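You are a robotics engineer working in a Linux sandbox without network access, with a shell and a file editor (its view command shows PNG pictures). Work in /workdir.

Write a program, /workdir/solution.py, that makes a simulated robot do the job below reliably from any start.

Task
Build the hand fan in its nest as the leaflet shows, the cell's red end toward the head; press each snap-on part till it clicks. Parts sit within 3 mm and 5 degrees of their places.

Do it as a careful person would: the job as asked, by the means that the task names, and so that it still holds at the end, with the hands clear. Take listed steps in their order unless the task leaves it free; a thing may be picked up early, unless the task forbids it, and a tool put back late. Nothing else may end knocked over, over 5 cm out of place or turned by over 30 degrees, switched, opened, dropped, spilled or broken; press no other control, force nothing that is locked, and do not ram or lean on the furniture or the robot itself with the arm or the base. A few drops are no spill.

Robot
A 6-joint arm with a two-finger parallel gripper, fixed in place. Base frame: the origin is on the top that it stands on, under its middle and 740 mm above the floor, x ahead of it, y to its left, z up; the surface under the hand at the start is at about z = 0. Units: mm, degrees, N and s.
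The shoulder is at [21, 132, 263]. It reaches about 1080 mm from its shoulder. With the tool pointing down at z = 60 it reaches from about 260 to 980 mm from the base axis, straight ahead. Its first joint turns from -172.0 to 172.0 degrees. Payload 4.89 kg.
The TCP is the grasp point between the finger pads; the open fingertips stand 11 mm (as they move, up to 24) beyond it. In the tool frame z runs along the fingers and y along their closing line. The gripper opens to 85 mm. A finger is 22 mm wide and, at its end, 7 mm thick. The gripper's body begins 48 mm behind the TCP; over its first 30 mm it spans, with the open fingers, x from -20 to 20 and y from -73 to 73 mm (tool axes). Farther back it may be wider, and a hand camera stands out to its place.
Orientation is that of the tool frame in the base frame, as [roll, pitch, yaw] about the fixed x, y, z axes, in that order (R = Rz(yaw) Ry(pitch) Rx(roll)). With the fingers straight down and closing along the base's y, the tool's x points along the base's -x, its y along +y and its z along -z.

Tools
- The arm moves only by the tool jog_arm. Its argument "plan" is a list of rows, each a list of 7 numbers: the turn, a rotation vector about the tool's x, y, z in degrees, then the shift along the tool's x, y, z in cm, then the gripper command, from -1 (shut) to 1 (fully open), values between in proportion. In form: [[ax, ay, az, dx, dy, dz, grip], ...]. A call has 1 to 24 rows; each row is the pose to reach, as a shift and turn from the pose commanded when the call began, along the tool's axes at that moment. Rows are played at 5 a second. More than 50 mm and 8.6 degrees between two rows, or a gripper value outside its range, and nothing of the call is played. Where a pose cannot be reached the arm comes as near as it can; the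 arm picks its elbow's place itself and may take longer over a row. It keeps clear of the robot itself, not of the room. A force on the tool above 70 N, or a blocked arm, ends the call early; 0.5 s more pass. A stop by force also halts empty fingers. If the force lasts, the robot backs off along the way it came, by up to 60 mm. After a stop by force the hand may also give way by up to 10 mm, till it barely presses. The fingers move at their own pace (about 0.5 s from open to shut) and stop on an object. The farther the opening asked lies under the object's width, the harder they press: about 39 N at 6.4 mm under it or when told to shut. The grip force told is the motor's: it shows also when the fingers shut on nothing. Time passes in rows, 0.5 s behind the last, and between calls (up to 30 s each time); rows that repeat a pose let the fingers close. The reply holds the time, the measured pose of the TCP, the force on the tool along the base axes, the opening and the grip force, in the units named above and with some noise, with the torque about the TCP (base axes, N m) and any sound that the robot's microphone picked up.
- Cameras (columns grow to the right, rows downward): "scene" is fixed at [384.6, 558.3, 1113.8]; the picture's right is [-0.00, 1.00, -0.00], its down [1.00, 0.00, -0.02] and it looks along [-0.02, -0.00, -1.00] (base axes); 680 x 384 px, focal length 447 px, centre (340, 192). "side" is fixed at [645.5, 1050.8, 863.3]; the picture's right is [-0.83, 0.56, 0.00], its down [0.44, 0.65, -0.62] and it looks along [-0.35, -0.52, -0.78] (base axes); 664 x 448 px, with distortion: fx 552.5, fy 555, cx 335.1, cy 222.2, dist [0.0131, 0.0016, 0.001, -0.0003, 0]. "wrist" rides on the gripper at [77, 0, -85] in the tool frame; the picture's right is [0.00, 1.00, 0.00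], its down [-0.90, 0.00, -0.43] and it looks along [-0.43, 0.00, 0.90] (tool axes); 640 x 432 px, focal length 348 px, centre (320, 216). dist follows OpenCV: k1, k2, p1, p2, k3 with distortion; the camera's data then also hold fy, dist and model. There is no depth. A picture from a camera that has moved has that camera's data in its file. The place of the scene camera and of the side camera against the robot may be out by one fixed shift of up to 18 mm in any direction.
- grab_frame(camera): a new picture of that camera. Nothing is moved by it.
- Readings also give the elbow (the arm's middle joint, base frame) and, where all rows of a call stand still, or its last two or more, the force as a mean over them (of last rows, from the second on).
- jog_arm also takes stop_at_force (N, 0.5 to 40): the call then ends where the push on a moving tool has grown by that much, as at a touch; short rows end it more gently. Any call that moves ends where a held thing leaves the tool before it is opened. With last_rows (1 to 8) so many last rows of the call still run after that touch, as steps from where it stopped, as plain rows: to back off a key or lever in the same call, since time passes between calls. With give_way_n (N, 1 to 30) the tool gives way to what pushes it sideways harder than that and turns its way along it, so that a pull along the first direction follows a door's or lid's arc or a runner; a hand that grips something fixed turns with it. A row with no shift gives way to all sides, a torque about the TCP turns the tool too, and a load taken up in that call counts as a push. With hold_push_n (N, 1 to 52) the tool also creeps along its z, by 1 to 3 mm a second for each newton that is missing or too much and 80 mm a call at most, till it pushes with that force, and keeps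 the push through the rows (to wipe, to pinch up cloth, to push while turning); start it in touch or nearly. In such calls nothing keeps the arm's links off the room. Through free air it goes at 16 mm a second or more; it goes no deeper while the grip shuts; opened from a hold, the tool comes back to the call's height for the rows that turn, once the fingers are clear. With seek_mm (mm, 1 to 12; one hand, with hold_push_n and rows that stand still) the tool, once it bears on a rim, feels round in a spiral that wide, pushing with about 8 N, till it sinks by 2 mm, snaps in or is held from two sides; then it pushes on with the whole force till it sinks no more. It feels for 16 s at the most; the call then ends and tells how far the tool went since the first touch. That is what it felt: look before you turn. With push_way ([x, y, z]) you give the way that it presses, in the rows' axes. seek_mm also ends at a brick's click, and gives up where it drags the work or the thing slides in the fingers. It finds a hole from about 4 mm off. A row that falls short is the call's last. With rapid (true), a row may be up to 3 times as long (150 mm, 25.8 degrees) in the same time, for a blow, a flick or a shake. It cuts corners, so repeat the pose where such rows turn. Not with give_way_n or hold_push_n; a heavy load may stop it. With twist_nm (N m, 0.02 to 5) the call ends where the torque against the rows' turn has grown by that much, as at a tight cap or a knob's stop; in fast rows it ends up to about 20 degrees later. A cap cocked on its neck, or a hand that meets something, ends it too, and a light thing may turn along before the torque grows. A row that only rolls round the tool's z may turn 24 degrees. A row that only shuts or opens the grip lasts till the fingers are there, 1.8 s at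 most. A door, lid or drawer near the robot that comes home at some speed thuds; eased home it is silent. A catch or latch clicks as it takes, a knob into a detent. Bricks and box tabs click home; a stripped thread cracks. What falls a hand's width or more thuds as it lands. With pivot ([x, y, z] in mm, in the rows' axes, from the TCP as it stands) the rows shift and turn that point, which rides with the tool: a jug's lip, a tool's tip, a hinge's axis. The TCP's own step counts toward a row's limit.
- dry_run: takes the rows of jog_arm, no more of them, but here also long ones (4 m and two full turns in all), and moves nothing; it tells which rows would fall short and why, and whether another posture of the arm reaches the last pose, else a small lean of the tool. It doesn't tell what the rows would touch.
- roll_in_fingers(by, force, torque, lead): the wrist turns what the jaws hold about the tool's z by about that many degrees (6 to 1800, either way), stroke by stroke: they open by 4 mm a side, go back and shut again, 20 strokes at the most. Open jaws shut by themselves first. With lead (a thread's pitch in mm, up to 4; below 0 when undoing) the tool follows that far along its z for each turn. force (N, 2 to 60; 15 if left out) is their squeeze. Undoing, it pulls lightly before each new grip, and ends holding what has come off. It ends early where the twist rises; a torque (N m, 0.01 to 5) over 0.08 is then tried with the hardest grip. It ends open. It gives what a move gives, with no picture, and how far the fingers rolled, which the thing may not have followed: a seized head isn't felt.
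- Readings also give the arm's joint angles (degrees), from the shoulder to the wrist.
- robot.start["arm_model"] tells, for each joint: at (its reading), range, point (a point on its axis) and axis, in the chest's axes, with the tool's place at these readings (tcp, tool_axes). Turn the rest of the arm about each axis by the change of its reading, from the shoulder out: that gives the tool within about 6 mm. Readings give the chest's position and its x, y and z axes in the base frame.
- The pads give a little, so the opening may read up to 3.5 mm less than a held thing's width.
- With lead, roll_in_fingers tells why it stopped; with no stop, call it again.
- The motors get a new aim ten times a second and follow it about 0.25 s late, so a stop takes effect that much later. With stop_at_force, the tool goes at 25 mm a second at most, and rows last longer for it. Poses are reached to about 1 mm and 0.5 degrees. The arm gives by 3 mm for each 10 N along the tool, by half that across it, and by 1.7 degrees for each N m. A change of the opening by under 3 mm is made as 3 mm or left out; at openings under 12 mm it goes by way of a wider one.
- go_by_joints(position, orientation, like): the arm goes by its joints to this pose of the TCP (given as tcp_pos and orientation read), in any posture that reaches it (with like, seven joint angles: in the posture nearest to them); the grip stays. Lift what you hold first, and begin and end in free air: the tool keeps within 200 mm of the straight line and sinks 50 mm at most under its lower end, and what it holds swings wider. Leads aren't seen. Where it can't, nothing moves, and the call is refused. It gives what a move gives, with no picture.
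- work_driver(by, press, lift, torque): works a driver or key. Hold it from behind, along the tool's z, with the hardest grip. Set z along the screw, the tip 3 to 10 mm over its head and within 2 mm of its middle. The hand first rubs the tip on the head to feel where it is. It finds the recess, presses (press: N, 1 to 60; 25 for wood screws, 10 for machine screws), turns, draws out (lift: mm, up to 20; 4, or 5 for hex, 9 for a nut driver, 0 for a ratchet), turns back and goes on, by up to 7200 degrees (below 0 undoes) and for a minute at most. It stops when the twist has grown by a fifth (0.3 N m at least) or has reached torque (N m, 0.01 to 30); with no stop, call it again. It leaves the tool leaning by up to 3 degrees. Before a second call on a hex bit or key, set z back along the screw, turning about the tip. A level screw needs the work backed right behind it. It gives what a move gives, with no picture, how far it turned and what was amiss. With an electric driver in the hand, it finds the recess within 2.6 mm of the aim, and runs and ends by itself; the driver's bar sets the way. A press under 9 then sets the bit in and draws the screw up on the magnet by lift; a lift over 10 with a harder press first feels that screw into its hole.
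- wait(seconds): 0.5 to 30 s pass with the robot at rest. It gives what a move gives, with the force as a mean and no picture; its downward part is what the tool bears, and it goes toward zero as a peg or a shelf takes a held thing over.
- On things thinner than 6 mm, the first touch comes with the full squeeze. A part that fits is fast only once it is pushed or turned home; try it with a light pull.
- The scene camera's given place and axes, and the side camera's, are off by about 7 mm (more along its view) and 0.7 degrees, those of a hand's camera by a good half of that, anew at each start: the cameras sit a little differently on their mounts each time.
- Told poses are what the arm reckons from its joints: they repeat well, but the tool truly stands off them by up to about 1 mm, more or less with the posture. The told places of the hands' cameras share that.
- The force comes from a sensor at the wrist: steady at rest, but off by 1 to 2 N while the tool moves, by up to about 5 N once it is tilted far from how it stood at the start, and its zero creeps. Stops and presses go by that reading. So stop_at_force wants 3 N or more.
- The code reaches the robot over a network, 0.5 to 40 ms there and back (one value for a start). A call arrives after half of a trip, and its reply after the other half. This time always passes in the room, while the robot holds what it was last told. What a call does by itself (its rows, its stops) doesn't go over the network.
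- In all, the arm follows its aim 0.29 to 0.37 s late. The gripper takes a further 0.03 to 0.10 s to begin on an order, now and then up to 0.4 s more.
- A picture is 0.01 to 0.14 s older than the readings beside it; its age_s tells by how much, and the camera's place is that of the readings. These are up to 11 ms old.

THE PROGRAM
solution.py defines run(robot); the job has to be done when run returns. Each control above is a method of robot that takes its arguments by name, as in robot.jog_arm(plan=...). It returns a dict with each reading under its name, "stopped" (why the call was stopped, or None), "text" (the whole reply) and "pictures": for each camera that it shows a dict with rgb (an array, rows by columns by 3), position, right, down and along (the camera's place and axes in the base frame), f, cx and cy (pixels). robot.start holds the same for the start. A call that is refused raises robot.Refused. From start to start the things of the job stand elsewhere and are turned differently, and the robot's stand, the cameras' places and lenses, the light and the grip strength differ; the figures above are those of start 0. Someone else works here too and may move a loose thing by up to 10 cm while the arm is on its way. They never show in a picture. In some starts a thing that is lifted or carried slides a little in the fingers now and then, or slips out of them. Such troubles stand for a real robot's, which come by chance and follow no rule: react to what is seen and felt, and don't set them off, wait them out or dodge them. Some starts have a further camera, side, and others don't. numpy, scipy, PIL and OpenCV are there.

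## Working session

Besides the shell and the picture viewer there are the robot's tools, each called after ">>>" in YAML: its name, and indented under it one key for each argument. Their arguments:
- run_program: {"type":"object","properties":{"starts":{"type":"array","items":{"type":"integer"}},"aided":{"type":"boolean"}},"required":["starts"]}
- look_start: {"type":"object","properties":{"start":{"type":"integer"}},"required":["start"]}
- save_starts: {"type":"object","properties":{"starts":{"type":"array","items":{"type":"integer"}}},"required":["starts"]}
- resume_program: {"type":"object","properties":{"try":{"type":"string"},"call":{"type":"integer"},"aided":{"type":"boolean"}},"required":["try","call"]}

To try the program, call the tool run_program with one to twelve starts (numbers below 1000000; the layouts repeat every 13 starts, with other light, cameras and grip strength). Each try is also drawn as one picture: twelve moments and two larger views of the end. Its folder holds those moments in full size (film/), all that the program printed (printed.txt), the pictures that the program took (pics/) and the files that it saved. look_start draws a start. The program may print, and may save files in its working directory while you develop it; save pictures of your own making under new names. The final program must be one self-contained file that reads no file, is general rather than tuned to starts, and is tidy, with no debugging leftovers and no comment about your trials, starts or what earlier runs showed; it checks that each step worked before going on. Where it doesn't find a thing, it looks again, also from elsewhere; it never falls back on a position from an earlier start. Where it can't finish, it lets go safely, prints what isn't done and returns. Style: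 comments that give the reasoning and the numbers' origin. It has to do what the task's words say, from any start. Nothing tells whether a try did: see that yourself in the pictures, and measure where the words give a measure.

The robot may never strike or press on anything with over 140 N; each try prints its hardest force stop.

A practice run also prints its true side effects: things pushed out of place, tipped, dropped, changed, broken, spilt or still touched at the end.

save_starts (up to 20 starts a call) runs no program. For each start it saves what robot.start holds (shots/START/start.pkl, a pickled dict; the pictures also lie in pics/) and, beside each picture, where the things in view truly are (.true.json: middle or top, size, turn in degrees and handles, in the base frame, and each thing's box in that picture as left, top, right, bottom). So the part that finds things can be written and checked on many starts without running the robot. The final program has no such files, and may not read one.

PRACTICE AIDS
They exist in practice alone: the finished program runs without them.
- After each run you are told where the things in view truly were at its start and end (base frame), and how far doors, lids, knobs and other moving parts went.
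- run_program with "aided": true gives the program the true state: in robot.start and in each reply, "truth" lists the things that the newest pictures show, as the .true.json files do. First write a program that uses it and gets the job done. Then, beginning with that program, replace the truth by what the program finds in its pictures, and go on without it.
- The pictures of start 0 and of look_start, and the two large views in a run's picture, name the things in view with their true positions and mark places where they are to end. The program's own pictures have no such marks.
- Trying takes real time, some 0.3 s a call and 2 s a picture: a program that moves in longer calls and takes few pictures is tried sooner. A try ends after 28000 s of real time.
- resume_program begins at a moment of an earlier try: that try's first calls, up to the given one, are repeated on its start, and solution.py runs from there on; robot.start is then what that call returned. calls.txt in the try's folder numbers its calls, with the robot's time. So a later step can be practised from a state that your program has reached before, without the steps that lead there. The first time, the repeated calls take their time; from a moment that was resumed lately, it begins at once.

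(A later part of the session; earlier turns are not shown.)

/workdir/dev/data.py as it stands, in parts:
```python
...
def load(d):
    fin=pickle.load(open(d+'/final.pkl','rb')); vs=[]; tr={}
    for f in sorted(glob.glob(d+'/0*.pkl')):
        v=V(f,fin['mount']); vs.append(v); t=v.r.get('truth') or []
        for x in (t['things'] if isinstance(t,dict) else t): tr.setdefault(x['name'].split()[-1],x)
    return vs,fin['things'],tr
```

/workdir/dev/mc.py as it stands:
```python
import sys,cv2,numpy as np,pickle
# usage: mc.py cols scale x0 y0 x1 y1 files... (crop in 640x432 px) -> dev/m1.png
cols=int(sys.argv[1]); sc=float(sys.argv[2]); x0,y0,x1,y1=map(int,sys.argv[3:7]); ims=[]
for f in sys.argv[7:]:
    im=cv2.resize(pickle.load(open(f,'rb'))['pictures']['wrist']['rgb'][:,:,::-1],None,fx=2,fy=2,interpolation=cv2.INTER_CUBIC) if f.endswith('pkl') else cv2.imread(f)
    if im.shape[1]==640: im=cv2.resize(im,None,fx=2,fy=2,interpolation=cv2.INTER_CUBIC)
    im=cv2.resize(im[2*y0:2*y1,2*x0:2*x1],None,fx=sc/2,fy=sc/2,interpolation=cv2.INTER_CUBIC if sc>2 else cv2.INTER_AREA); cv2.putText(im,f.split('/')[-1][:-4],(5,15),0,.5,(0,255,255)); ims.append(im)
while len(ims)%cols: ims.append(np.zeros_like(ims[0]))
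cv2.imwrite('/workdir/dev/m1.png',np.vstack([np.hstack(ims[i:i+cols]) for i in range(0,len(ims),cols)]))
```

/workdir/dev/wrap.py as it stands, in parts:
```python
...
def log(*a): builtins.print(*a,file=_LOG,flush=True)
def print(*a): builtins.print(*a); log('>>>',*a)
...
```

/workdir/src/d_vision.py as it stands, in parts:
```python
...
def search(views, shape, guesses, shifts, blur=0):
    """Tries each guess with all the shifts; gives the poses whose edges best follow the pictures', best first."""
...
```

View /workdir/dev/m1.png

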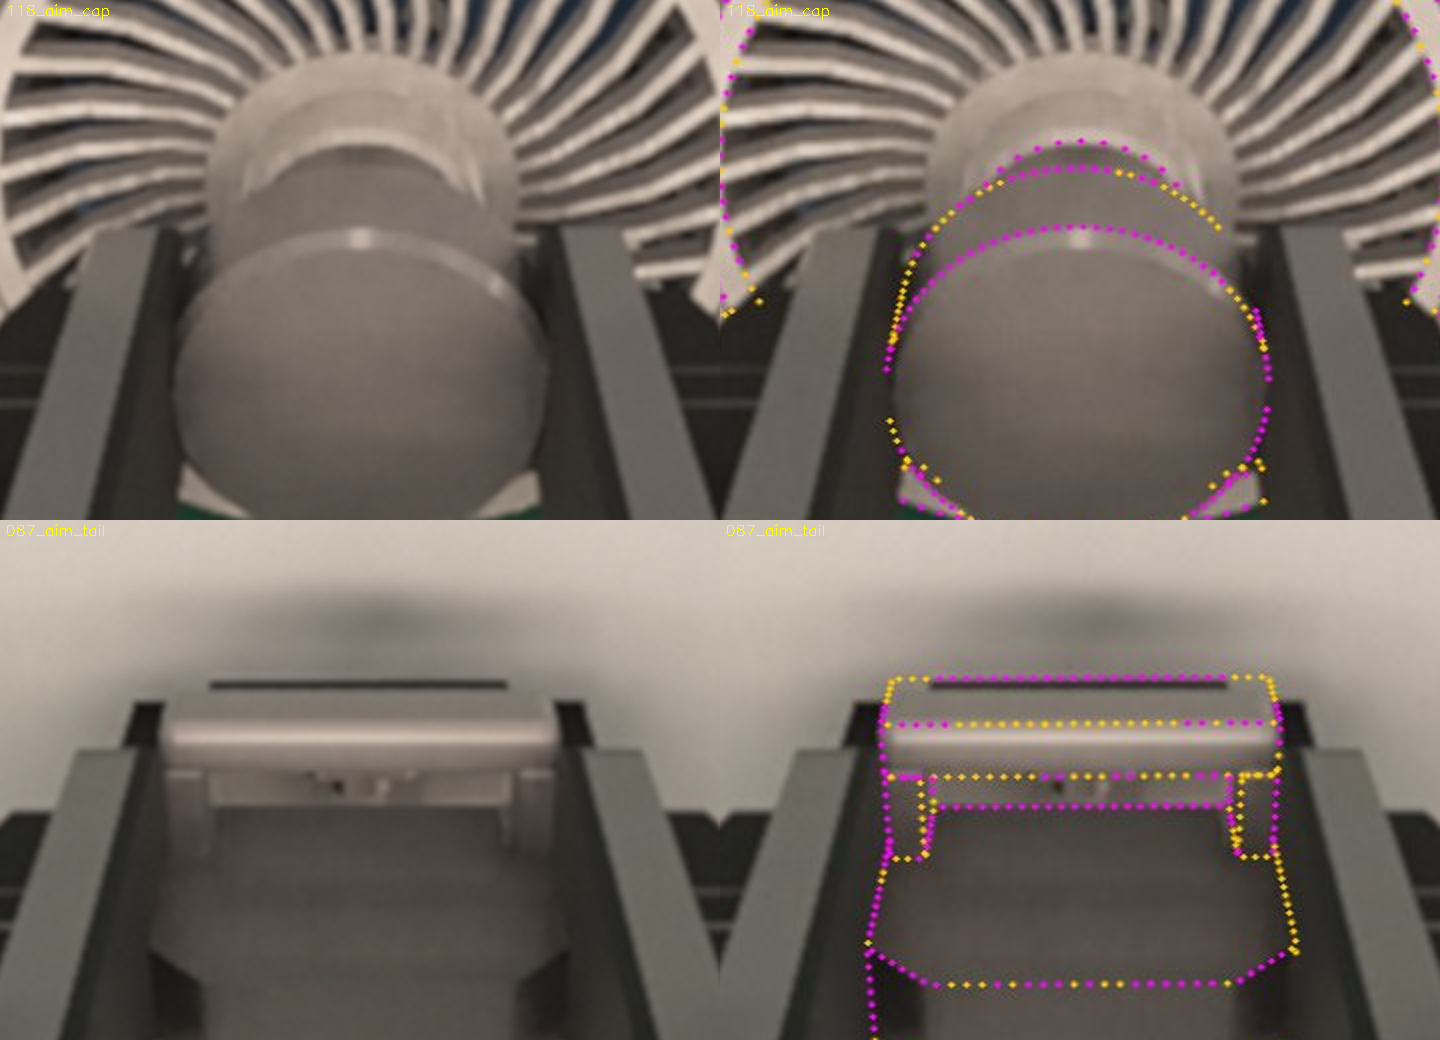

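```bash
cd /workdir && for f in runs/03[01]_start*/log.txt runs/036*/log.txt; do echo $f; sed -n '/== cap/,$p' $f | grep -E "truth in hand|in_hand|press|fit sight" | cut -c1-230; done; python3 - <<'E'
import pickle,numpy as np
np.set_printoptions(suppress=True,precision=2)
for n in ('117_take_cap','118_aim_cap','109_take_cap'):
    r=pickle.load(open(f'/workdir/runs/036_start17/{n}.pkl','rb'))
    print(n,r['tcp'][:3,3],r['finger_gap'],r['held'] if r['held'] is None else r['held'][:3,3],[ (t['name'],t['centre'],t.get('tilt'),t.get('size')) for t in r['truth'] if 'cap' in t['name']])
E
sed -n '626,640p' runs/036_start17/calls.txt | cut -c1-200
```

```text
runs/030_start13/log.txt
   fit sight CAP ['053'] [202.09 764.55  -0.13] yaw 0.0 tilt [0. 0.] moved [-0.06  0.3  -0.08  0.    0.    0.  ] sup 0.98 tint 0.98
   fit sight CAP ['054'] [201.87 764.8   -0.15] yaw 0.0 tilt [0. 0.] moved [-0.22  0.26 -0.02  0.    0.    0.  ] sup 0.93 tint 0.98
   truth in hand [-0.93 -0.05 20.7 ] yaw 63 tilt 0
   fit in_hand CAP ['055'] [169.08 500.02  72.95] yaw -0.3 tilt [-0.2  -0.27] moved [ 0.18  0.08 -0.1  -0.07 -0.2  -0.05] sup 0.79 
  press from [ 0.58  0.   -7.82] F 0.5
runs/030_start14/log.txt
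runs/030_start15/log.txt
runs/030_start17/log.txt
runs/031_start14/log.txt
   fit sight CAP ['059'] [ 746.89 -210.02    0.02] yaw 0.0 tilt [0. 0.] moved [-0.61  0.11 -0.    0.    0.    0.  ] sup 0.96 tint 0.96
   fit sight CAP ['060'] [ 746.59 -209.98    0.01] yaw 0.0 tilt [0. 0.] moved [-0.3   0.04 -0.    0.    0.    0.  ] sup 0.85 tint 0.97
   truth in hand [ 0.01  0.41 20.3 ] yaw 258 tilt 0
   fit in_hand CAP ['061'] [ 621.6  -154.89   71.14] yaw -135.3 tilt [0.34 0.23] moved [-0.18 -0.11 -0.08 -0.03  0.2  -0.04] sup 0.76 
  press 8.8(0.5,0.6) 8.0(-0.1,-0.6)F3,0,1 5.6(-0.1,-0.1) 4.1(-0.0,-0.1) 2.1(0.2,-0.1) .. 1.8(0.1,-0.3)F13,-1,3 1.7(0.2,-0.2)F15,-1,2 0.6(0.2,0.1)F18,-1,2 CLICK gap 31.9
   truth in hand [-0.2  -0.01 20.9 ] yaw 258 tilt 1
runs/031_start15/log.txt
   fit sight CAP ['059'] [184.14 801.95   0.03] yaw 0.0 tilt [0. 0.] moved [-0.74 -0.13 -0.01  0.    0.    0.  ] sup 0.94 tint 0.96
   fit sight CAP ['060'] [183.83 801.88   0.04] yaw 0.0 tilt [0. 0.] moved [-0.31 -0.07  0.01  0.    0.    0.  ] sup 0.92 tint 0.96
   truth in hand [ 0.15  0.47 21.1 ] yaw 7 tilt 0
   fit in_hand CAP ['061'] [118.48 501.19  72.54] yaw -0.8 tilt [-0.2   0.02] moved [-0.12 -0.27 -0.1  -0.12  0.18  0.01] sup 0.64 
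  press 2.4(0.3,-0.9) 1.8(0.2,0.2)F4,2,1 1.7(0.3,0.1)F8,1,2 1.5(0.2,0.2)F12,2,1 0.6(0.3,0.1)F13,2,4 CLICK gap 31.7
   truth in hand [-0.08  0.33 21.  ] yaw 6 tilt 0
runs/031_start16/log.txt
runs/031_start17/log.txt
runs/031_start18/log.txt
   fit sight CAP ['066'] [415.31 702.76   0.02] yaw 0.0 tilt [0. 0.] moved [-0.89 -0.07  0.03  0.    0.    0.  ] sup 0.94 tint 0.96
   fit sight CAP ['067'] [415.2  702.78   0.06] yaw 0.0 tilt [0. 0.] moved [-0.11  0.01  0.04  0.    0.    0.  ] sup 0.92 tint 0.95
   truth in hand [-0.14 -0.25 20.9 ] yaw 179 tilt 0
   fit in_hand CAP ['068'] [119.7  549.82  70.58] yaw -0.1 tilt [-0.27  0.55] moved [-0.17  0.09  0.02 -0.13  0.92 -0.04] sup 0.63 
  press 2.1(-0.1,-0.2) 1.9(-0.0,-0.3)F5,1,2 1.9(-0.0,-0.0)F7,2,-1 1.7(0.1,-0.2)F11,-0,1 1.6(0.2,-0.3)F14,-0,2 1.4(0.1,-0.0)F17,2,1 0.7(0.5,-0.0)F19,1,4 CLICK gap 31.7
   truth in hand [ 0.51 -0.42 21.11] yaw 179 tilt 0
runs/031_start19/log.txt
   fit sight CAP ['054'] [514.31 879.22   0.08] yaw 0.0 tilt [0. 0.] moved [-0.28 -1.22 -0.07  0.    0.    0.  ] sup 0.73 tint 0.99
   fit sight CAP ['055'] [514.3  879.06   0.11] yaw 0.0 tilt [0. 0.] moved [-0.01 -0.16  0.03  0.    0.    0.  ] sup 0.67 tint 0.99
   fit sight CAP ['056'] [489.33 640.91  -0.07] yaw -6.6 tilt [0. 0.] moved [-0.41  0.88 -0.07  0.    0.    0.  ] sup 0.99 tint 0.97
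   fit sight CAP ['057'] [489.   640.83  -0.12] yaw -6.6 tilt [0. 0.] moved [-0.32 -0.12 -0.05  0.    0.    0.  ] sup 0.91 tint 0.97
   truth in hand [ 1.25  0.42 20.5 ] yaw 304 tilt 0
   fit in_hand CAP ['058'] [169.18 550.34  71.24] yaw -0.3 tilt [ 0.04 -0.15] moved [-0.06 -0.1  -0.14 -0.04 -0.28 -0.08] sup 0.67 
  press 2.3(0.4,-0.3) 2.2(0.4,-0.2)F5,0,2 2.1(0.3,-0.2)F7,0,3 2.0(0.3,-0.1)F11,0,1 1.9(0.3,-0.1)F13,1,2 1.5(-0.0,-0.2)F18,1,3 0.6(0.1,-0.1)F19,2,4 CLICK gap 31.1
   truth in hand [ 1.01 -0.19 20.6 ] yaw 304 tilt 0
runs/036_start14/log.txt
runs/036_start16/log.txt
runs/036_start17/log.txt
   fit sight CAP ['108'] [479.64 600.13   0.07] yaw 0.0 tilt [0. 0.] moved [ 0.22  0.28 -0.06  0.    0.    0.  ] sup 0.97 tint 0.97
   fit sight CAP ['109'] [479.72 600.05   0.03] yaw 0.0 tilt [0. 0.] moved [ 0.08 -0.09 -0.03  0.    0.    0.  ] sup 0.87 tint 0.97
   fit sight CAP ['116'] [470.88 608.58  -0.07] yaw -179.9 tilt [0. 0.] moved [-0.06 -0.29 -0.07  0.    0.   -0.  ] sup 0.91 tint 0.98
   fit sight CAP ['117'] [471.27 608.38  -0.08] yaw -179.9 tilt [0. 0.] moved [-0.39  0.21 -0.    0.    0.   -0.  ] sup 0.73 tint 0.97
   truth in hand [-0.11 -0.02 16.7 ] yaw 210 tilt 0
   fit in_hand CAP ['118'] [167.15 549.92  72.48] yaw -0.4 tilt [ 0.28 -0.12] moved [-2.2  -0.13  0.06 -0.01 -0.07 -0.  ] sup 0.53 
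   fit in_hand CAP ['118'] [167.22 550.16  73.98] yaw -0.2 tilt [0.47 2.66] moved [-0.31  0.11  0.34  0.17  0.71  0.18] sup 0.65 
  press 5.6(0.0,-0.5) 5.2(-0.2,0.3)F3,0,-0 5.2(-0.4,0.0)F7,-0,1 5.1(-0.5,-0.2)F10,0,2 4.5(-0.9,-0.1)F13,1,1 .. -0.9(1.1,0.0)F30,3,3 -1.1(1.3,0.0)F32,3,4 -2.9(1.3,0.4)F33,3,3  gap 31.2
117_take_cap [470.5 608.6  26.2] 46.3 [ 0.22 -0.   25.77] [('hub cap', [471.0, 608.0, 5.0], 0, [32.0, 32.0, 11.0])]
118_aim_cap [170.1 549.9  98.7] 31.7 [-0.77 -0.   26.28] [('hub cap', [170.0, 550.0, 82.0], 0, [32.0, 32.0, 11.0])]
109_take_cap [479.5 600.6  25.8] 46.0 [ 0.5   0.1  30.55] [('hub cap', [480.0, 600.0, 5.0], 0, [32.0, 32.0, 11.0])]
626 805.3 s jog_arm
627 805.3 s grab_frame
628 808.1 s dry_run
629 813.6 s jog_arm
630 813.6 s grab_frame
631 814.5 s jog_arm
632 816.7 s jog_arm
633 816.7 s grab_frame
634 817.8 s jog_arm
635 818.8 s jog_arm
636 818.9 s dry_run
637 824.4 s jog_arm
638 829.8 s jog_arm
639 830.8 s jog_arm
640 830.8 s grab_frame
```

```bash
cd /workdir && python3 - <<'E'
import re,glob,collections,numpy as np
np.set_printoptions(suppress=True,precision=2,linewidth=200)
D=collections.defaultdict(list)
for f in sorted(glob.glob('runs/03[0-9]_start*/log.txt')):
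    last=None;tr=None
    for l in open(f):
        if 'truth in hand' in l: tr=l.strip()[14:]
        m=re.search(r"fit in_hand (\w+) \['(\d+)'\].*moved \[(.*?)\] sup ([\d.]+)",l)
        if m and m[2]!=last:
            last=m[2]; D[m[1]].append((f[5:16],m[2],np.array(m[3].split(),float),m[4],tr))
for k,v in D.items():
    print(k)
    for a in v: print('  ',a[0],a[1],a[2][[0,1,2,4]],a[3],re.sub(r' +',' ',a[4] or ''))
E
```

```text
SHELL
   030_start13 015 [-0.2  -0.49 -0.73  0.73] 0.77 [-22.19 -0.3 15.42] yaw 90 tilt 1
   030_start14 018 [ 0.5  -0.34  0.99 -0.69] 0.79 [37.06 -0.46 14.5 ] yaw 270 tilt 1
   030_start15 016 [ 0.24 -0.22  0.63 -0.54] 0.85 [37.39 -0.02 15.73] yaw 270 tilt 0
   030_start17 015 [ 0.15 -0.09  0.19 -0.1 ] 0.85 [37.17 -0.27 15.57] yaw 270 tilt 0
   031_start14 018 [ 0.52 -0.33  1.09 -0.62] 0.79 [37.16 -0.01 15.11] yaw 270 tilt 1
   031_start15 016 [ 0.53 -0.33  0.76 -0.6 ] 0.85 [37.32 0.31 15.57] yaw 270 tilt 0
   031_start16 016 [0.67 0.1  0.38 0.01] 0.84 [22.16 -0.12 15.66] yaw 270 tilt 0
   031_start17 015 [ 3.44  1.04  5.5  -1.5 ] 0.30 [46.68 -0.25 16.93] yaw 270 tilt 12
   031_start17 018 [-0.02  0.12 -0.42  0.03] 0.82 [36.29 -0.39 14.57] yaw 270 tilt 0
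   031_start18 014 [ 0.11  0.65 -1.05  0.92] 0.42 [37.05 0.45 16.9 ] yaw 270 tilt 4
   031_start19 015 [ 0.16 -0.76 -0.45 -0.16] 0.83 [37.61 0.26 16.18] yaw 270 tilt 0
   036_start14 015 [ 0.07 -0.52  0.29 -0.57] 0.82 [37.41 -0.1 16.28] yaw 270 tilt 2
   036_start16 017 [ 0.36 -1.01  0.5  -0.2 ] 0.81 [22.06 -0.15 16.26] yaw 270 tilt 1
   036_start17 016 [ 1.71 -0.06  3.15 -0.85] 0.37 [40.09 0.14 17.02] yaw 270 tilt 12
MOTOR
   030_start13 019 [-0.33  0.19 -0.02  0.67] 0.70 [-0.57 -0.03 19.1 ] yaw 99 tilt 0
   030_start14 026 [-0.1  -0.12 -0.02  0.48] 0.65 [ 0.21 0.48 19.3 ] yaw 163 tilt 0
   030_start15 020 [-0.12 -0.21 -0.04  0.55] 0.60 [ 0.27 0.45 18.8 ] yaw 349 tilt 0
   030_start17 019 [-0.09  0.12 -0.02  0.56] 0.64 [-0.55 -0.52 19.6 ] yaw 330 tilt 0
   031_start14 022 [-0.21 -0.14 -0.01  0.1 ] 0.47 [ 0.44 0.47 22.1 ] yaw 191 tilt 0
   031_start15 020 [-0.09 -0.35 -0.    0.58] 0.66 [-0.35 0.05 19.3 ] yaw 349 tilt 0
   031_start16 020 [-0.14  0.21  0.04  0.84] 0.78 [ 0.61 -0.29 18.9 ] yaw 58 tilt 0
   031_start17 022 [-0.4   0.08 -0.02  0.9 ] 0.58 [ 0.35 -0.5 19.8 ] yaw 330 tilt 0
   031_start18 018 [-0.02  0.17  0.02  0.45] 0.60 [-0.03 -0.32 19.1 ] yaw 221 tilt 0
   031_start19 019 [-0.17 -0.09 -0.01  0.51] 0.68 [ 0.33 0.6 19.4 ] yaw 347 tilt 0
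   036_start14 026 [-0.19 -0.14 -0.03  0.48] 0.67 [ 0.33 0.62 19.6 ] yaw 190 tilt 0
   036_start16 028 [-0.46 -0.16 -0.01  0.52] 0.75 [ 0. 0.4 19.9] yaw 59 tilt 0
   036_start17 027 [ 0.3   0.06 -0.05  0.66] 0.60 [-0.52 -0.46 20.1 ] yaw 329 tilt 1
ROTOR
   030_start13 022 [-0.08  0.1  -0.01 -0.04] 0.87 [-2.11 0.09 25.7 ] yaw 118 tilt 0
   030_start14 031 [ 0.1  -0.04  0.02 -0.1 ] 0.86 [-1.09 0.64 25.3 ] yaw 103 tilt 0
   030_start15 025 [ 0.06 -0.22  0.05  0.13] 0.92 [-1.22 -0.28 26.1 ] yaw 61 tilt 0
   030_start17 025 [-0.12  0.08  0.07 -0.15] 0.84 [-0.82 0.05 26.5 ] yaw 76 tilt 1
   031_start14 028 [ 0.27  0.04 -0.09 -0.26] 0.89 [-2.1 0.59 26.7 ] yaw 102 tilt 0
   031_start15 026 [ 0.11 -0.17  0.11  0.24] 0.89 [-1.15 -0.4 25.8 ] yaw 61 tilt 0
   031_start16 026 [0.05 0.17 0.06 0.04] 0.84 [-1.48 1.12 25.1 ] yaw 149 tilt 0
   031_start18 022 [0.08 0.2  0.07 0.02] 0.83 [-1.02 -0.77 25.8 ] yaw 49 tilt 0
   031_start19 023 [-0.01 -0.07  0.08 -0.06] 0.89 [ 0.25 -0.86 25.6 ] yaw 7 tilt 1
   036_start14 035 [-0.03 -0.16  0.05  0.15] 0.84 [-0.63 0.18 25.5 ] yaw 103 tilt 0
   036_start17 034 [ 0.16 -0.14  0.05 -0.14] 0.87 [-1.35 -0.09 26.2 ] yaw 77 tilt 0
BOARD
   030_start13 026 [-0.18  0.06  0.14  0.5 ] 0.80 [ 3.31 -0.41 29.28] yaw 89 tilt 0
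   030_start13 029 [ 0.17 -0.17 -0.04 -0.12] 0.76 [-2.43 0.24 29.11] yaw 91 tilt 0
   030_start14 037 [-0.2  -0.54  0.02  1.24] 0.75 [ 2.35 -0.03 29.84] yaw 89 tilt 2
   030_start14 040 [ 0.92  0.08  0.09 -1.36] 0.76 [-2.32 -0.08 27.6 ] yaw 90 tilt 2
   030_start15 029 [ 0.4  -0.03 -0.26 -1.15] 0.60 [ 3.92 0.48 26.36] yaw 270 tilt 172
   030_start15 036 [ 0.44  0.28 -0.28 -1.12] 0.41 [ 6.19 0.7 26.96] yaw 270 tilt 171
   030_start17 031 [-0.05  0.65 -0.04  0.69] 0.83 [ 3.76 -0.22 28.01] yaw 89 tilt 2
   030_start17 034 [ 0.86 -0.05  0.02 -1.5 ] 0.73 [-2.61 0.18 28.41] yaw 90 tilt 2
   031_start14 035 [-0.11  0.72  0.06  0.56] 0.80 [ 2.21 -0.34 29.04] yaw 90 tilt 1
   031_start14 038 [ 0.73 -0.06  0.19 -1.96] 0.77 [-3.02 -0.01 28.5 ] yaw 90 tilt 2
   031_start15 033 [ 0.13 -0.18 -0.28  0.1 ] 0.75 [ 1.3 -0.4 28.83] yaw 90 tilt 1
   031_start15 036 [ 0.3   0.27  0.11 -1.46] 0.71 [-3.44 0.48 27.82] yaw 90 tilt 2
   031_start16 031 [-0.3  -0.04  0.34  0.32] 0.70 [ 2.92 0.25 29.23] yaw 90 tilt 1
   031_start16 035 [ 0.05  0.02 -0.15  0.22] 0.79 [ 2.68 0.35 28.28] yaw 89 tilt 1
   031_start16 038 [ 0.7  -0.35  0.09 -1.53] 0.80 [-2.13 0.4 27.41] yaw 91 tilt 1
   031_start18 029 [-0.1   0.46 -0.02  0.85] 0.76 [ 3.01 -0.49 28.54] yaw 90 tilt 2
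   031_start18 032 [ 0.43 -0.18  0.12 -1.28] 0.69 [-2.79 -0.24 28.6 ] yaw 91 tilt 1
   031_start19 028 [-0.1  -0.23  0.05  0.41] 0.85 [ 3.92 0.91 28.23] yaw 90 tilt 1
   031_start19 031 [ 0.37  0.19  0.01 -0.7 ] 0.69 [-2.55 0.46 27.41] yaw 90 tilt 1
   036_start17 044 [ 0.36 -0.37 -0.65  0.67] 0.70 [ 1.85 0.08 28.56] yaw 91 tilt 1
   036_start17 047 [-0.01 -0.12  0.04 -0.65] 0.72 [-2. -0.05 28.49] yaw 90 tilt 0
CELL
   030_start13 033 [-0.2  -0.1  -0.04  0.21] 0.80 [ 0.91 0.26 23.6 ] yaw 90 tilt 9
   030_start13 036 [ 0.08 -0.09 -0.05  0.07] 0.78 [ 0.87 0.34 22.8 ] yaw 90 tilt 24
   030_start14 044 [-0.01 -0.02 -0.1  -0.11] 0.78 [ 0.22 0.38 23.1 ] yaw 91 tilt 7
   030_start17 038 [-0.32 -0.01 -0.18  0.12] 0.79 [ 0.87 0.03 23.5 ] yaw 91 tilt 9
   031_start14 042 [-0.04  0.16 -0.08  0.01] 0.81 [ 0.37 0.16 23.3 ] yaw 90 tilt 10
   031_start15 040 [-0.16  0.09 -0.07  0.01] 0.76 [ 1.11 -0.2 22.69] yaw 89 tilt 10
   031_start16 042 [ 0.02 -0.22 -0.05 -0.  ] 0.79 [ 1.46 0.08 22.2 ] yaw 90 tilt 10
   031_start18 036 [ 0.14 -0.3  -0.03 -0.2 ] 0.78 [ 1.48 -0.41 22.89] yaw 90 tilt 8
   031_start19 038 [-0.09  0.2  -0.03  0.2 ] 0.81 [ 0.29 0.23 22.8 ] yaw 90 tilt 1
   036_start17 058 [-0.29  0.23 -0.09  0.24] 0.76 [ 0.68 0.14 23.2 ] yaw 90 tilt 10
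COVER
   030_start13 039 [ 0.14 -0.15 -0.14 -0.28] 0.84 [-0.65 -0.43 15.4 ] yaw 90 tilt 0
   030_start14 047 [ 0.39  0.09 -0.06 -0.3 ] 0.89 [ 0.21 0.3 15.2 ] yaw 90 tilt 0
   030_start17 041 [ 0.05 -0.08 -0.18 -0.13] 0.81 [-0.71 -0.04 16.5 ] yaw 90 tilt 0
   031_start14 045 [-0.13  0.1  -0.21  0.06] 0.87 [-0.54 0. 16.2 ] yaw 90 tilt 1
   031_start15 043 [ 0.09  0.16 -0.06 -0.1 ] 0.78 [ 0.67 0.06 15.7 ] yaw 91 tilt 0
   031_start16 045 [ 0.09 -0.23 -0.04 -0.21] 0.82 [ 0.6 -0.15 15.8 ] yaw 91 tilt 0
   031_start18 041 [-0.29 -0.18 -0.1   0.31] 0.75 [ 0.5 -0.01 15.3 ] yaw 90 tilt 0
   031_start19 041 [-0.17  0.11  0.1   0.36] 0.44 [-0.02 0.07 12.4 ] yaw 90 tilt 4
   036_start17 069 [0.04 0.23 0.15 0.27] 0.44 [ 0.36 0.1 11.1 ] yaw 90 tilt 4
KNOB
   030_start13 044 [ 0.03  0.34 -0.09 -0.68] 0.63 [ 0.89 0.29 21.81] yaw 101 tilt 0
   030_start14 053 [-0.38 -0.17  0.07  0.14] 0.44 [ 2.16 -0.22 19.4 ] yaw 127 tilt 84
   030_start17 044 [ 0.1   0.06 -0.16 -0.73] 0.73 [-0.24 -0.03 22.3 ] yaw 328 tilt 1
   030_start17 047 [ 0.05  0.03 -0.08 -0.6 ] 0.75 [ 0.69 -0.55 22.71] yaw 327 tilt 1
   031_start14 049 [ 0.26  0.29 -0.05 -0.2 ] 0.65 [ 0.44 0.03 23.1 ] yaw 216 tilt 1
   031_start15 047 [ 0.   -0.36 -0.07 -0.53] 0.70 [ 0.19 0.23 22.2 ] yaw 324 tilt 0
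   031_start18 045 [-0.08  0.3  -0.03 -0.18] 0.72 [ 0.42 -0.56 21.3 ] yaw 197 tilt 1
   031_start19 044 [ 0.03  0.11 -0.07 -0.39] 0.69 [-0.22 0.54 22.8 ] yaw 313 tilt 0
   036_start17 080 [ 0.42 -0.29 -0.17 -0.75] 0.65 [ 0.68 -0.41 22.8 ] yaw 328 tilt 0
TAIL
   030_start13 049 [ 0.38  0.06  0.44 -0.77] 0.71 [ 1.32 0.32 15.79] yaw 270 tilt 1
   030_start17 050 [-0.01  0.07  0.11  0.22] 0.65 [ 0.34 -0.61 15. ] yaw 90 tilt 1
   030_start17 053 [-0.58  0.06  0.11  0.24] 0.60 [ 0.64 -0.12 15.41] yaw 90 tilt 0
   031_start14 053 [-0.33  0.19 -0.01  0.25] 0.74 [ 0.55 -0.22 15.8 ] yaw 90 tilt 0
   031_start15 053 [-0.09  0.19  0.05  0.26] 0.71 [-0.01 0.15 15.9 ] yaw 90 tilt 1
   031_start18 054 [-0.51 -0.27  0.01  0.69] 0.69 [ 0.12 0.05 15.1 ] yaw 91 tilt 0
   031_start19 048 [-0.09  0.08  0.06  0.64] 0.68 [-0.16 -0.14 15.4 ] yaw 90 tilt 1
   036_start17 087 [-0.42  0.21 -0.23  0.77] 0.40 [-0.07 -0.52 17.6 ] yaw 90 tilt 1
   036_start17 096 [0.29 0.18 0.05 0.25] 0.67 [-0.52 -0.02 15.9 ] yaw 90 tilt 0
GUARD
   030_start13 052 [0.11 0.1  0.01 0.03] 0.75 [ 0.37 -0.04 23.9 ] yaw 120 tilt 0
   031_start14 057 [ 0.12 -0.12  0.07  0.05] 0.74 [ 0.69 -0.33 23.81] yaw 59 tilt 1
   031_start15 057 [ 0.19 -0.18  0.14 -0.02] 0.71 [ 0.23 -0.34 23.4 ] yaw 199 tilt 1
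   031_start18 058 [0.24 0.17 0.07 0.08] 0.71 [-0.54 -0.05 24.3 ] yaw 337 tilt 1
   031_start18 061 [ 0.29  0.14  0.01 -0.11] 0.74 [ 0.51 -0.93 23.6 ] yaw 336 tilt 1
   031_start18 064 [0.13 0.19 0.08 0.17] 0.75 [ 0.14 -0.46 24.6 ] yaw 331 tilt 1
   031_start19 052 [ 0.23 -0.08  0.04 -0.26] 0.75 [ 0.04 0.33 24.1 ] yaw 339 tilt 0
   036_start17 103 [-0.01 -0.1   0.03  0.21] 0.75 [ 0.28 -0.54 25.2 ] yaw 176 tilt 0
CAP
   030_start13 055 [ 0.18  0.08 -0.1  -0.2 ] 0.79 [-0.93 -0.05 20.7 ] yaw 63 tilt 0
   031_start14 061 [-0.18 -0.11 -0.08  0.2 ] 0.76 [ 0.01 0.41 20.3 ] yaw 258 tilt 0
   031_start15 061 [-0.12 -0.27 -0.1   0.18] 0.64 [ 0.15 0.47 21.1 ] yaw 7 tilt 0
   031_start18 068 [-0.17  0.09  0.02  0.92] 0.63 [-0.14 -0.25 20.9 ] yaw 179 tilt 0
   031_start19 058 [-0.06 -0.1  -0.14 -0.28] 0.67 [ 1.25 0.42 20.5 ] yaw 304 tilt 0
   036_start17 118 [-2.2  -0.13  0.06 -0.07] 0.53 [-0.11 -0.02 16.7 ] yaw 210 tilt 0
```

```bash
cd /workdir && sed -n '/== shell/,/== knob/p' runs/036_start17/log.txt | grep -v "fit sight" | sed -E 's/\[ ?-?[0-9. -]+\] yaw [-0-9.]+ tilt \[[^]]*\] moved/moved/; s/ +/ /g' | cut -c1-200; cat dev/t31.py | head -40; cat dev/dv.py | head -30
```

```text
== shell call 44 t 61.1
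 take shell True lean 5 gap 32.0 call 52
 truth in hand [40.09 0.14 17.02] yaw 270 tilt 12
 fit in_hand SHELL ['016'] moved [ 1.71 -0.06 3.15 0.28 -0.85 -0.07] sup 0.37 
 fit in_hand SHELL ['016'] moved [-0.55 -0.18 -0.8 -0.17 0.57 -0.04] sup 0.37 
 fit refit NEST ['016'] moved [-0.26 -0.04 0.13 0. -0. 0. ] sup 0.88 
 press -3.9(-0.6,-0.3) gap 31.7
 fit refit NEST ['017', '018', '019', '020'] moved [ 0.2 0.19 0.12 -0.05 -0.15 0. ] sup 0.66 
 fit on_seat SHELL ['017', '018', '019', '020'] moved [-0.02 -0.05 -0.44 -0.07 -0.09 0.04] sup 0.81 
 on seat shell
 fit refit SHELL ['021', '022', '023', '024'] moved [-0.07 0.04 -0.26 0.08 0.03 -0. ] sup 0.81 
== motor call 98 t 134.2
 take motor True lean 0 gap 23.7 call 106
 truth in hand [-0.52 -0.46 20.1 ] yaw 329 tilt 1
 fit in_hand MOTOR ['027'] moved [ 0.3 0.06 -0.05 -0.01 0.66 0.01] sup 0.60 
 fit in_hand MOTOR ['027'] moved [ 0.11 0.19 -0.01 -0.4 -1.26 -0.41] sup 0.55 
 fit refit SHELL ['027'] moved [-0.17 0.29 -0.15 0. -0.05 -0.01] sup 0.81 
 press 2.0(-0.7,0.2) 1.8(-0.3,0.0)F4,-1,0 1.8(-0.5,-0.5)F8,0,1 1.8(-0.6,-0.7)F10,1,3 1.7(-0.5,-0.7)F14,-0,1 1.7(-0.6,-0.7)F17,2,3 1.5(-0.5,-0.7)F22,0,3 0.6(-0.2,-0.3)F22,1,2 CLICK gap 23.7
 fit refit FAN ['028', '029', '030', '031'] moved [ 0.21 -0.24 -0.16 0.11 -0.11 0.09] sup 0.83 
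== rotor call 140 t 179.0
 take rotor True lean 0 gap 21.6 call 149
 truth in hand [-1.35 -0.09 26.2 ] yaw 77 tilt 0
 fit in_hand ROTOR ['034'] moved [ 0.16 -0.14 0.05 -0.17 -0.14 0.51] sup 0.87 
 fit in_hand ROTOR ['034'] moved [ 0.14 -0.12 0.01 -0.03 -0.2 0.44] sup 0.83 
 fit refit FAN ['034'] moved [-0.44 0.11 0.03 0.04 -0.09 -0.03] sup 0.80 
 press 1.3(0.1,-0.0) 1.2(-0.2,-0.3)F5,2,1 1.1(-0.2,-0.4)F8,1,2 1.1(-0.2,-0.3)F12,2,1 1.1(-0.2,-0.3)F15,2,1 .. 0.9(0.0,-0.5)F27,1,4 0.8(0.0,-0.3)F29,2,2 0.2(-0.1,-0.1)F30,2,2 CLICK gap 21.6
 fit refit FAN ['035', '036', '037', '038'] moved [ 0.53 -0.17 -0.2 -0.04 -0.11 0.08] sup 0.81 
== board call 190 t 241.8
 take board False False gap 85.3 call 193
 take board True lean 0 gap 26.0 call 201
 put aside [220.62 759.58 60.3 ]
 take board True lean 40 gap 26.0 call 214
 truth in hand [ 1.85 0.08 28.56] yaw 91 tilt 1
 fit in_hand BOARD ['044'] moved [ 0.36 -0.37 -0.65 0.01 0.67 -0.01] sup 0.70 
 fit in_hand BOARD ['044'] moved [-0.04 -0.06 -0.02 0.01 -1.18 -0.01] sup 0.63 
 press 1.6(-0.3,-0.5) 1.5(-0.3,-0.5)F5,0,1 gap 26.0
 take board True lean 1 gap 26.0 call 240
 truth in hand [-2. -0.05 28.49] yaw 90 tilt 0
 fit in_hand BOARD ['047'] moved [-0.01 -0.12 0.04 0.02 -0.65 0.07] sup 0.72 
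 fit in_hand BOARD ['047'] moved [ 0.63 -0.12 0.12 0.01 -2.48 0.04] sup 0.73 
 fit refit FAN ['047'] moved [-0.27 -0.03 -0.02 0. 0.02 -0.02] sup 0.96 
 press 1.3(0.2,0.3) 0.3(-0.3,-0.6)F3,-0,0 0.2(-0.4,-0.5)F4,1,-1 0.3(-0.4,-0.5)F10,2,3 0.3(-0.3,-0.5)F12,0,1 0.2(-0.3,-0.5)F18,1,2 gap 26.0
 fit refit FAN ['048', '049', '050', '051'] moved [ 0.2 0.07 -0.08 0.03 -0.11 -0.28] sup 0.83 
 fit on_seat BOARD_TOP ['048', '049', '050', '051'] moved [-1.46 0.15 -0.11 -0.45 4.41 0.34] sup 0.65 
 on seat board
 fit refit FAN ['052', '053', '054', '055'] moved [-0.08 -0.08 -0.12 0.04 -0.04 0. ] sup 0.75 
== cell call 289 t 356.3
 take cell True lean 0 gap 17.9 call 297
 truth in hand [ 0.68 0.14 23.2 ] yaw 90 tilt 10
 fit in_hand CELL ['058'] moved [-0.29 0.23 -0.09 -0. 0.24 0.12] sup 0.76 
 fit in_hand CELL ['058'] moved [-0.21 0. -0.28 0.19 -0.15 -0.3 ] sup 0.79 
 fit refit FAN ['058'] moved [-0.15 0.21 -0.15 -0. -0.03 0. ] sup 0.90 
 press 7.3(-0.1,0.0) 6.3(0.0,0.0)F4,-0,0 5.7(0.0,-0.2)F4,-0,0 gap 17.9
 fit refit FAN ['059', '060', '061', '062'] moved [ 0.28 -0.17 -0.16 0.02 -0.08 0.32] sup 0.72 
 fit on_seat CELL ['059', '060', '061', '062'] moved [ 0.1 0.05 0.47 -0. -0.04 0.52] sup 0.69 
 on seat cell
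 push_home
 press 3.8(0.3,0.1)F3,0,-1 3.6(0.3,0.1)F6,1,0 1.1(0.3,0.1)F4,0,-1 -0.7(0.1,0.2)F4,0,-0 CLICK gap 0.0
 fit refit FAN ['063', '064', '065', '066'] moved [-0.1 -0.03 0.02 0.05 -0.08 -0.1 ] sup 0.69 
== cover call 346 t 432.3
 take cover True lean 0 gap 35.9 call 354
 truth in hand [ 0.36 0.1 11.1 ] yaw 90 tilt 4
 fit in_hand COVER ['069'] moved [ 0.04 0.23 0.15 -0.1 0.27 -0.39] sup 0.44 
 fit in_hand COVER ['069'] moved [-0.23 0.22 -0.08 0.23 -0.11 0.27] sup 0.48 
 fit refit FAN ['069'] moved [-0.26 -0. -0.45 -0.01 -0.01 -0.01] sup 0.83 
 press -1.8(-0.2,-0.2) -2.1(-0.1,-0.2)F3,1,1 -2.3(0.1,0.0)F7,2,2 -2.6(0.1,0.1)F10,0,2 gap 35.9
 fit refit FAN ['070', '071', '072', '073'] moved [ 0.36 0.04 0.02 0.01 -0.02 -0.42] sup 0.45 
 fit on_seat COVER ['070', '071', '072', '073'] moved [0.11 0.29 0.96 0.01 0.73 0.49] sup 0.76 
 on seat cover
 push_home
 press -0.5(-0.2,0.0)F5,0,1 -0.6(-0.4,-0.4)F8,1,1 -0.7(-0.3,-0.2)F10,-0,-1 -1.8(-0.4,-0.4)F13,1,3 CLICK gap 0.0
 fit refit FAN ['074', '075', '076', '077'] moved [-0.11 -0.08 -0.14 -0. -0.03 0.55] sup 0.78 
== knob call 409 t 513.6
exec(open('/workdir/dev/dv.py').read())
import time
def truth(r,n):
    t=r.get('truth') or []
    return {x['name'].split()[-1].replace('loop','tail'):x for x in (t['things'] if isinstance(t,dict) else t)}.get(n)
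rows={}
for f in sorted(glob.glob('/workdir/runs/03[01]_start*/*_aim_*.pkl')):
    v=V(f); n=v.r['load']; held=v.r['held']; sh=LOOKS[n].shape; x=truth(v.r,n)
    if not x: continue
    if n=='shell': held=held@np.diag([1,v.r['finger_gap']/36.2,1,1])
    fr=v.hand@shift(z=20); T0=v.hand@held; t0=time.time()
    A,a=refine([v],sh,T0,(1.5,.5,.15,.3,.5,1),(5,3,2,1.5),fr)
    fits=[]
    for dx in (-3,0,3):
      for dz in (-3,0,3):
        fits.append(refine([v],sh,fr@shift(dx,0,dz)@inv(fr)@T0,(3,.5,3,.3,4,1),(4,3,2,1.5),fr))
    B,b=max(fits,key=lambda f:f[1])
    s=lambda T:six_of(inv(fr)@T@inv(T0)@fr)[[0,2,4]]
    mid=apply(inv(v.hand),x['centre'])-apply(held,(sh.corners.min(0)+sh.corners.max(0))/2)
    rows.setdefault(n,[]).append('%s tr %s t%s | fix %s %.2f | free %s %.2f'%(f.split('/')[3][2:]+'/'+v.name[:3],mid[[0,2]].round(1),x.get('tilt'),s(A).round(1),a,s(B).round(1),b))
for n,r in rows.items():
    print(n); print('\n'.join(' '.join(x.split()) for x in r))
import sys,glob,pickle,os
import numpy as np
np.set_printoptions(suppress=True,precision=2,linewidth=200)
_src=''.join(open(f).read() for f in sorted(glob.glob('/workdir/src/[a-z]_*.py')))
exec(_src)
M12=nudge(np.array([-0.07,-1.48,0.16,0,0.085,-0.37]))
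def V(f,mount=None):
    r=pickle.load(open(f,'rb')); v=View(r['pictures']['wrist'],r['mount'] if mount is None else mount,at(r['tcp']) if 'tcp' in r else None,r.get('finger_gap',85)); v.name=f.split('/')[-1][:-4]; v.r=r; return v
def VS(pat,mount=None): return [V(f,mount) for f in sorted(glob.glob(pat))]
def draw(v,items,half=None,scale=2,gamma=1.0,label=''):
    O=[v.outline(s,T) for s,T in items]
    if half:
        u=np.vstack([o[1] for o in O]); c=np.round((u.max(0)+u.min(0))/2) if len(u) else np.array([320.,216]); o0=c-half
        im=cv2.getRectSubPix(v.rgb,(2*half,2*half),tuple(map(float,c-.5)))
    else: o0=np.zeros(2); im=v.rgb
    im=cv2.resize((255*(im/255)**gamma).astype(np.uint8),None,fx=scale,fy=scale,interpolation=cv2.INTER_CUBIC)
    for P,u,n in O:
        if not len(u): continue
        off=v.nearest_edges(u,n,1.5)
        for a,d in zip(u,off):
            cv2.circle(im,tuple(np.round(((a-o0+.5)*scale-.5)*8).astype(int)),8,(255,0,255) if abs(d)<1 else (255,200,0),-1,cv2.LINE_AA,3)
    cv2.putText(im,getattr(v,'name','')+' '+label,(5,15),0,0.5,(255,255,0)); return im
def sheet(ims,out,cols):
    h=max(i.shape[0] for i in ims); w=max(i.shape[1] for i in ims)
    ims=[np.pad(i,((0,h-i.shape[0]),(0,w-i.shape[1]),(0,0))) for i in ims]
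    while len(ims)%cols: ims.append(np.zeros_like(ims[0]))
    cv2.imwrite(out,np.vstack([np.hstack(ims[i:i+cols]) for i in range(0,len(ims),cols)])[:,:,::-1])
def overlay(views,shape,T,out='/workdir/dev/m1.png',half=None,scale=2,cols=4,gamma=1.0):
    sheet([draw(v,[(shape,T)],half,scale,gamma) for v in views],out,cols)
def cost(views,shape,T):
```

```bash
cd /workdir && R=runs/036_start14 && python3 dev/mc.py 3 3 240 80 400 200 $R/048*.jpg $R/049*.jpg $R/050*.jpg $R/056*.jpg $R/057*.jpg $R/058*.jpg; python3 - <<'E'
import pickle,numpy as np,glob
np.set_printoptions(suppress=True,precision=2)
f=sorted(glob.glob('/workdir/runs/036_start14/059*.pkl'))[0]
r=pickle.load(open(f,'rb')); print(r['things']['board'],[t for t in r['truth'] if 'board' in t['name']])
E
```

```text
[[  -0.13    0.91    0.4   543.72]
 [   0.06   -0.39    0.92 -414.83]
 [   0.99    0.15   -0.      6.02]
 [   0.      0.      0.      1.  ]] [{'name': 'circuit board', 'centre': [548.0, -406.0, 3.0], 'size': [26.0, 6.0, 20.0], 'yaw': 157.0, 'tilt': 90, 'foot_top_z': [-2.0, 8.0]}]
```

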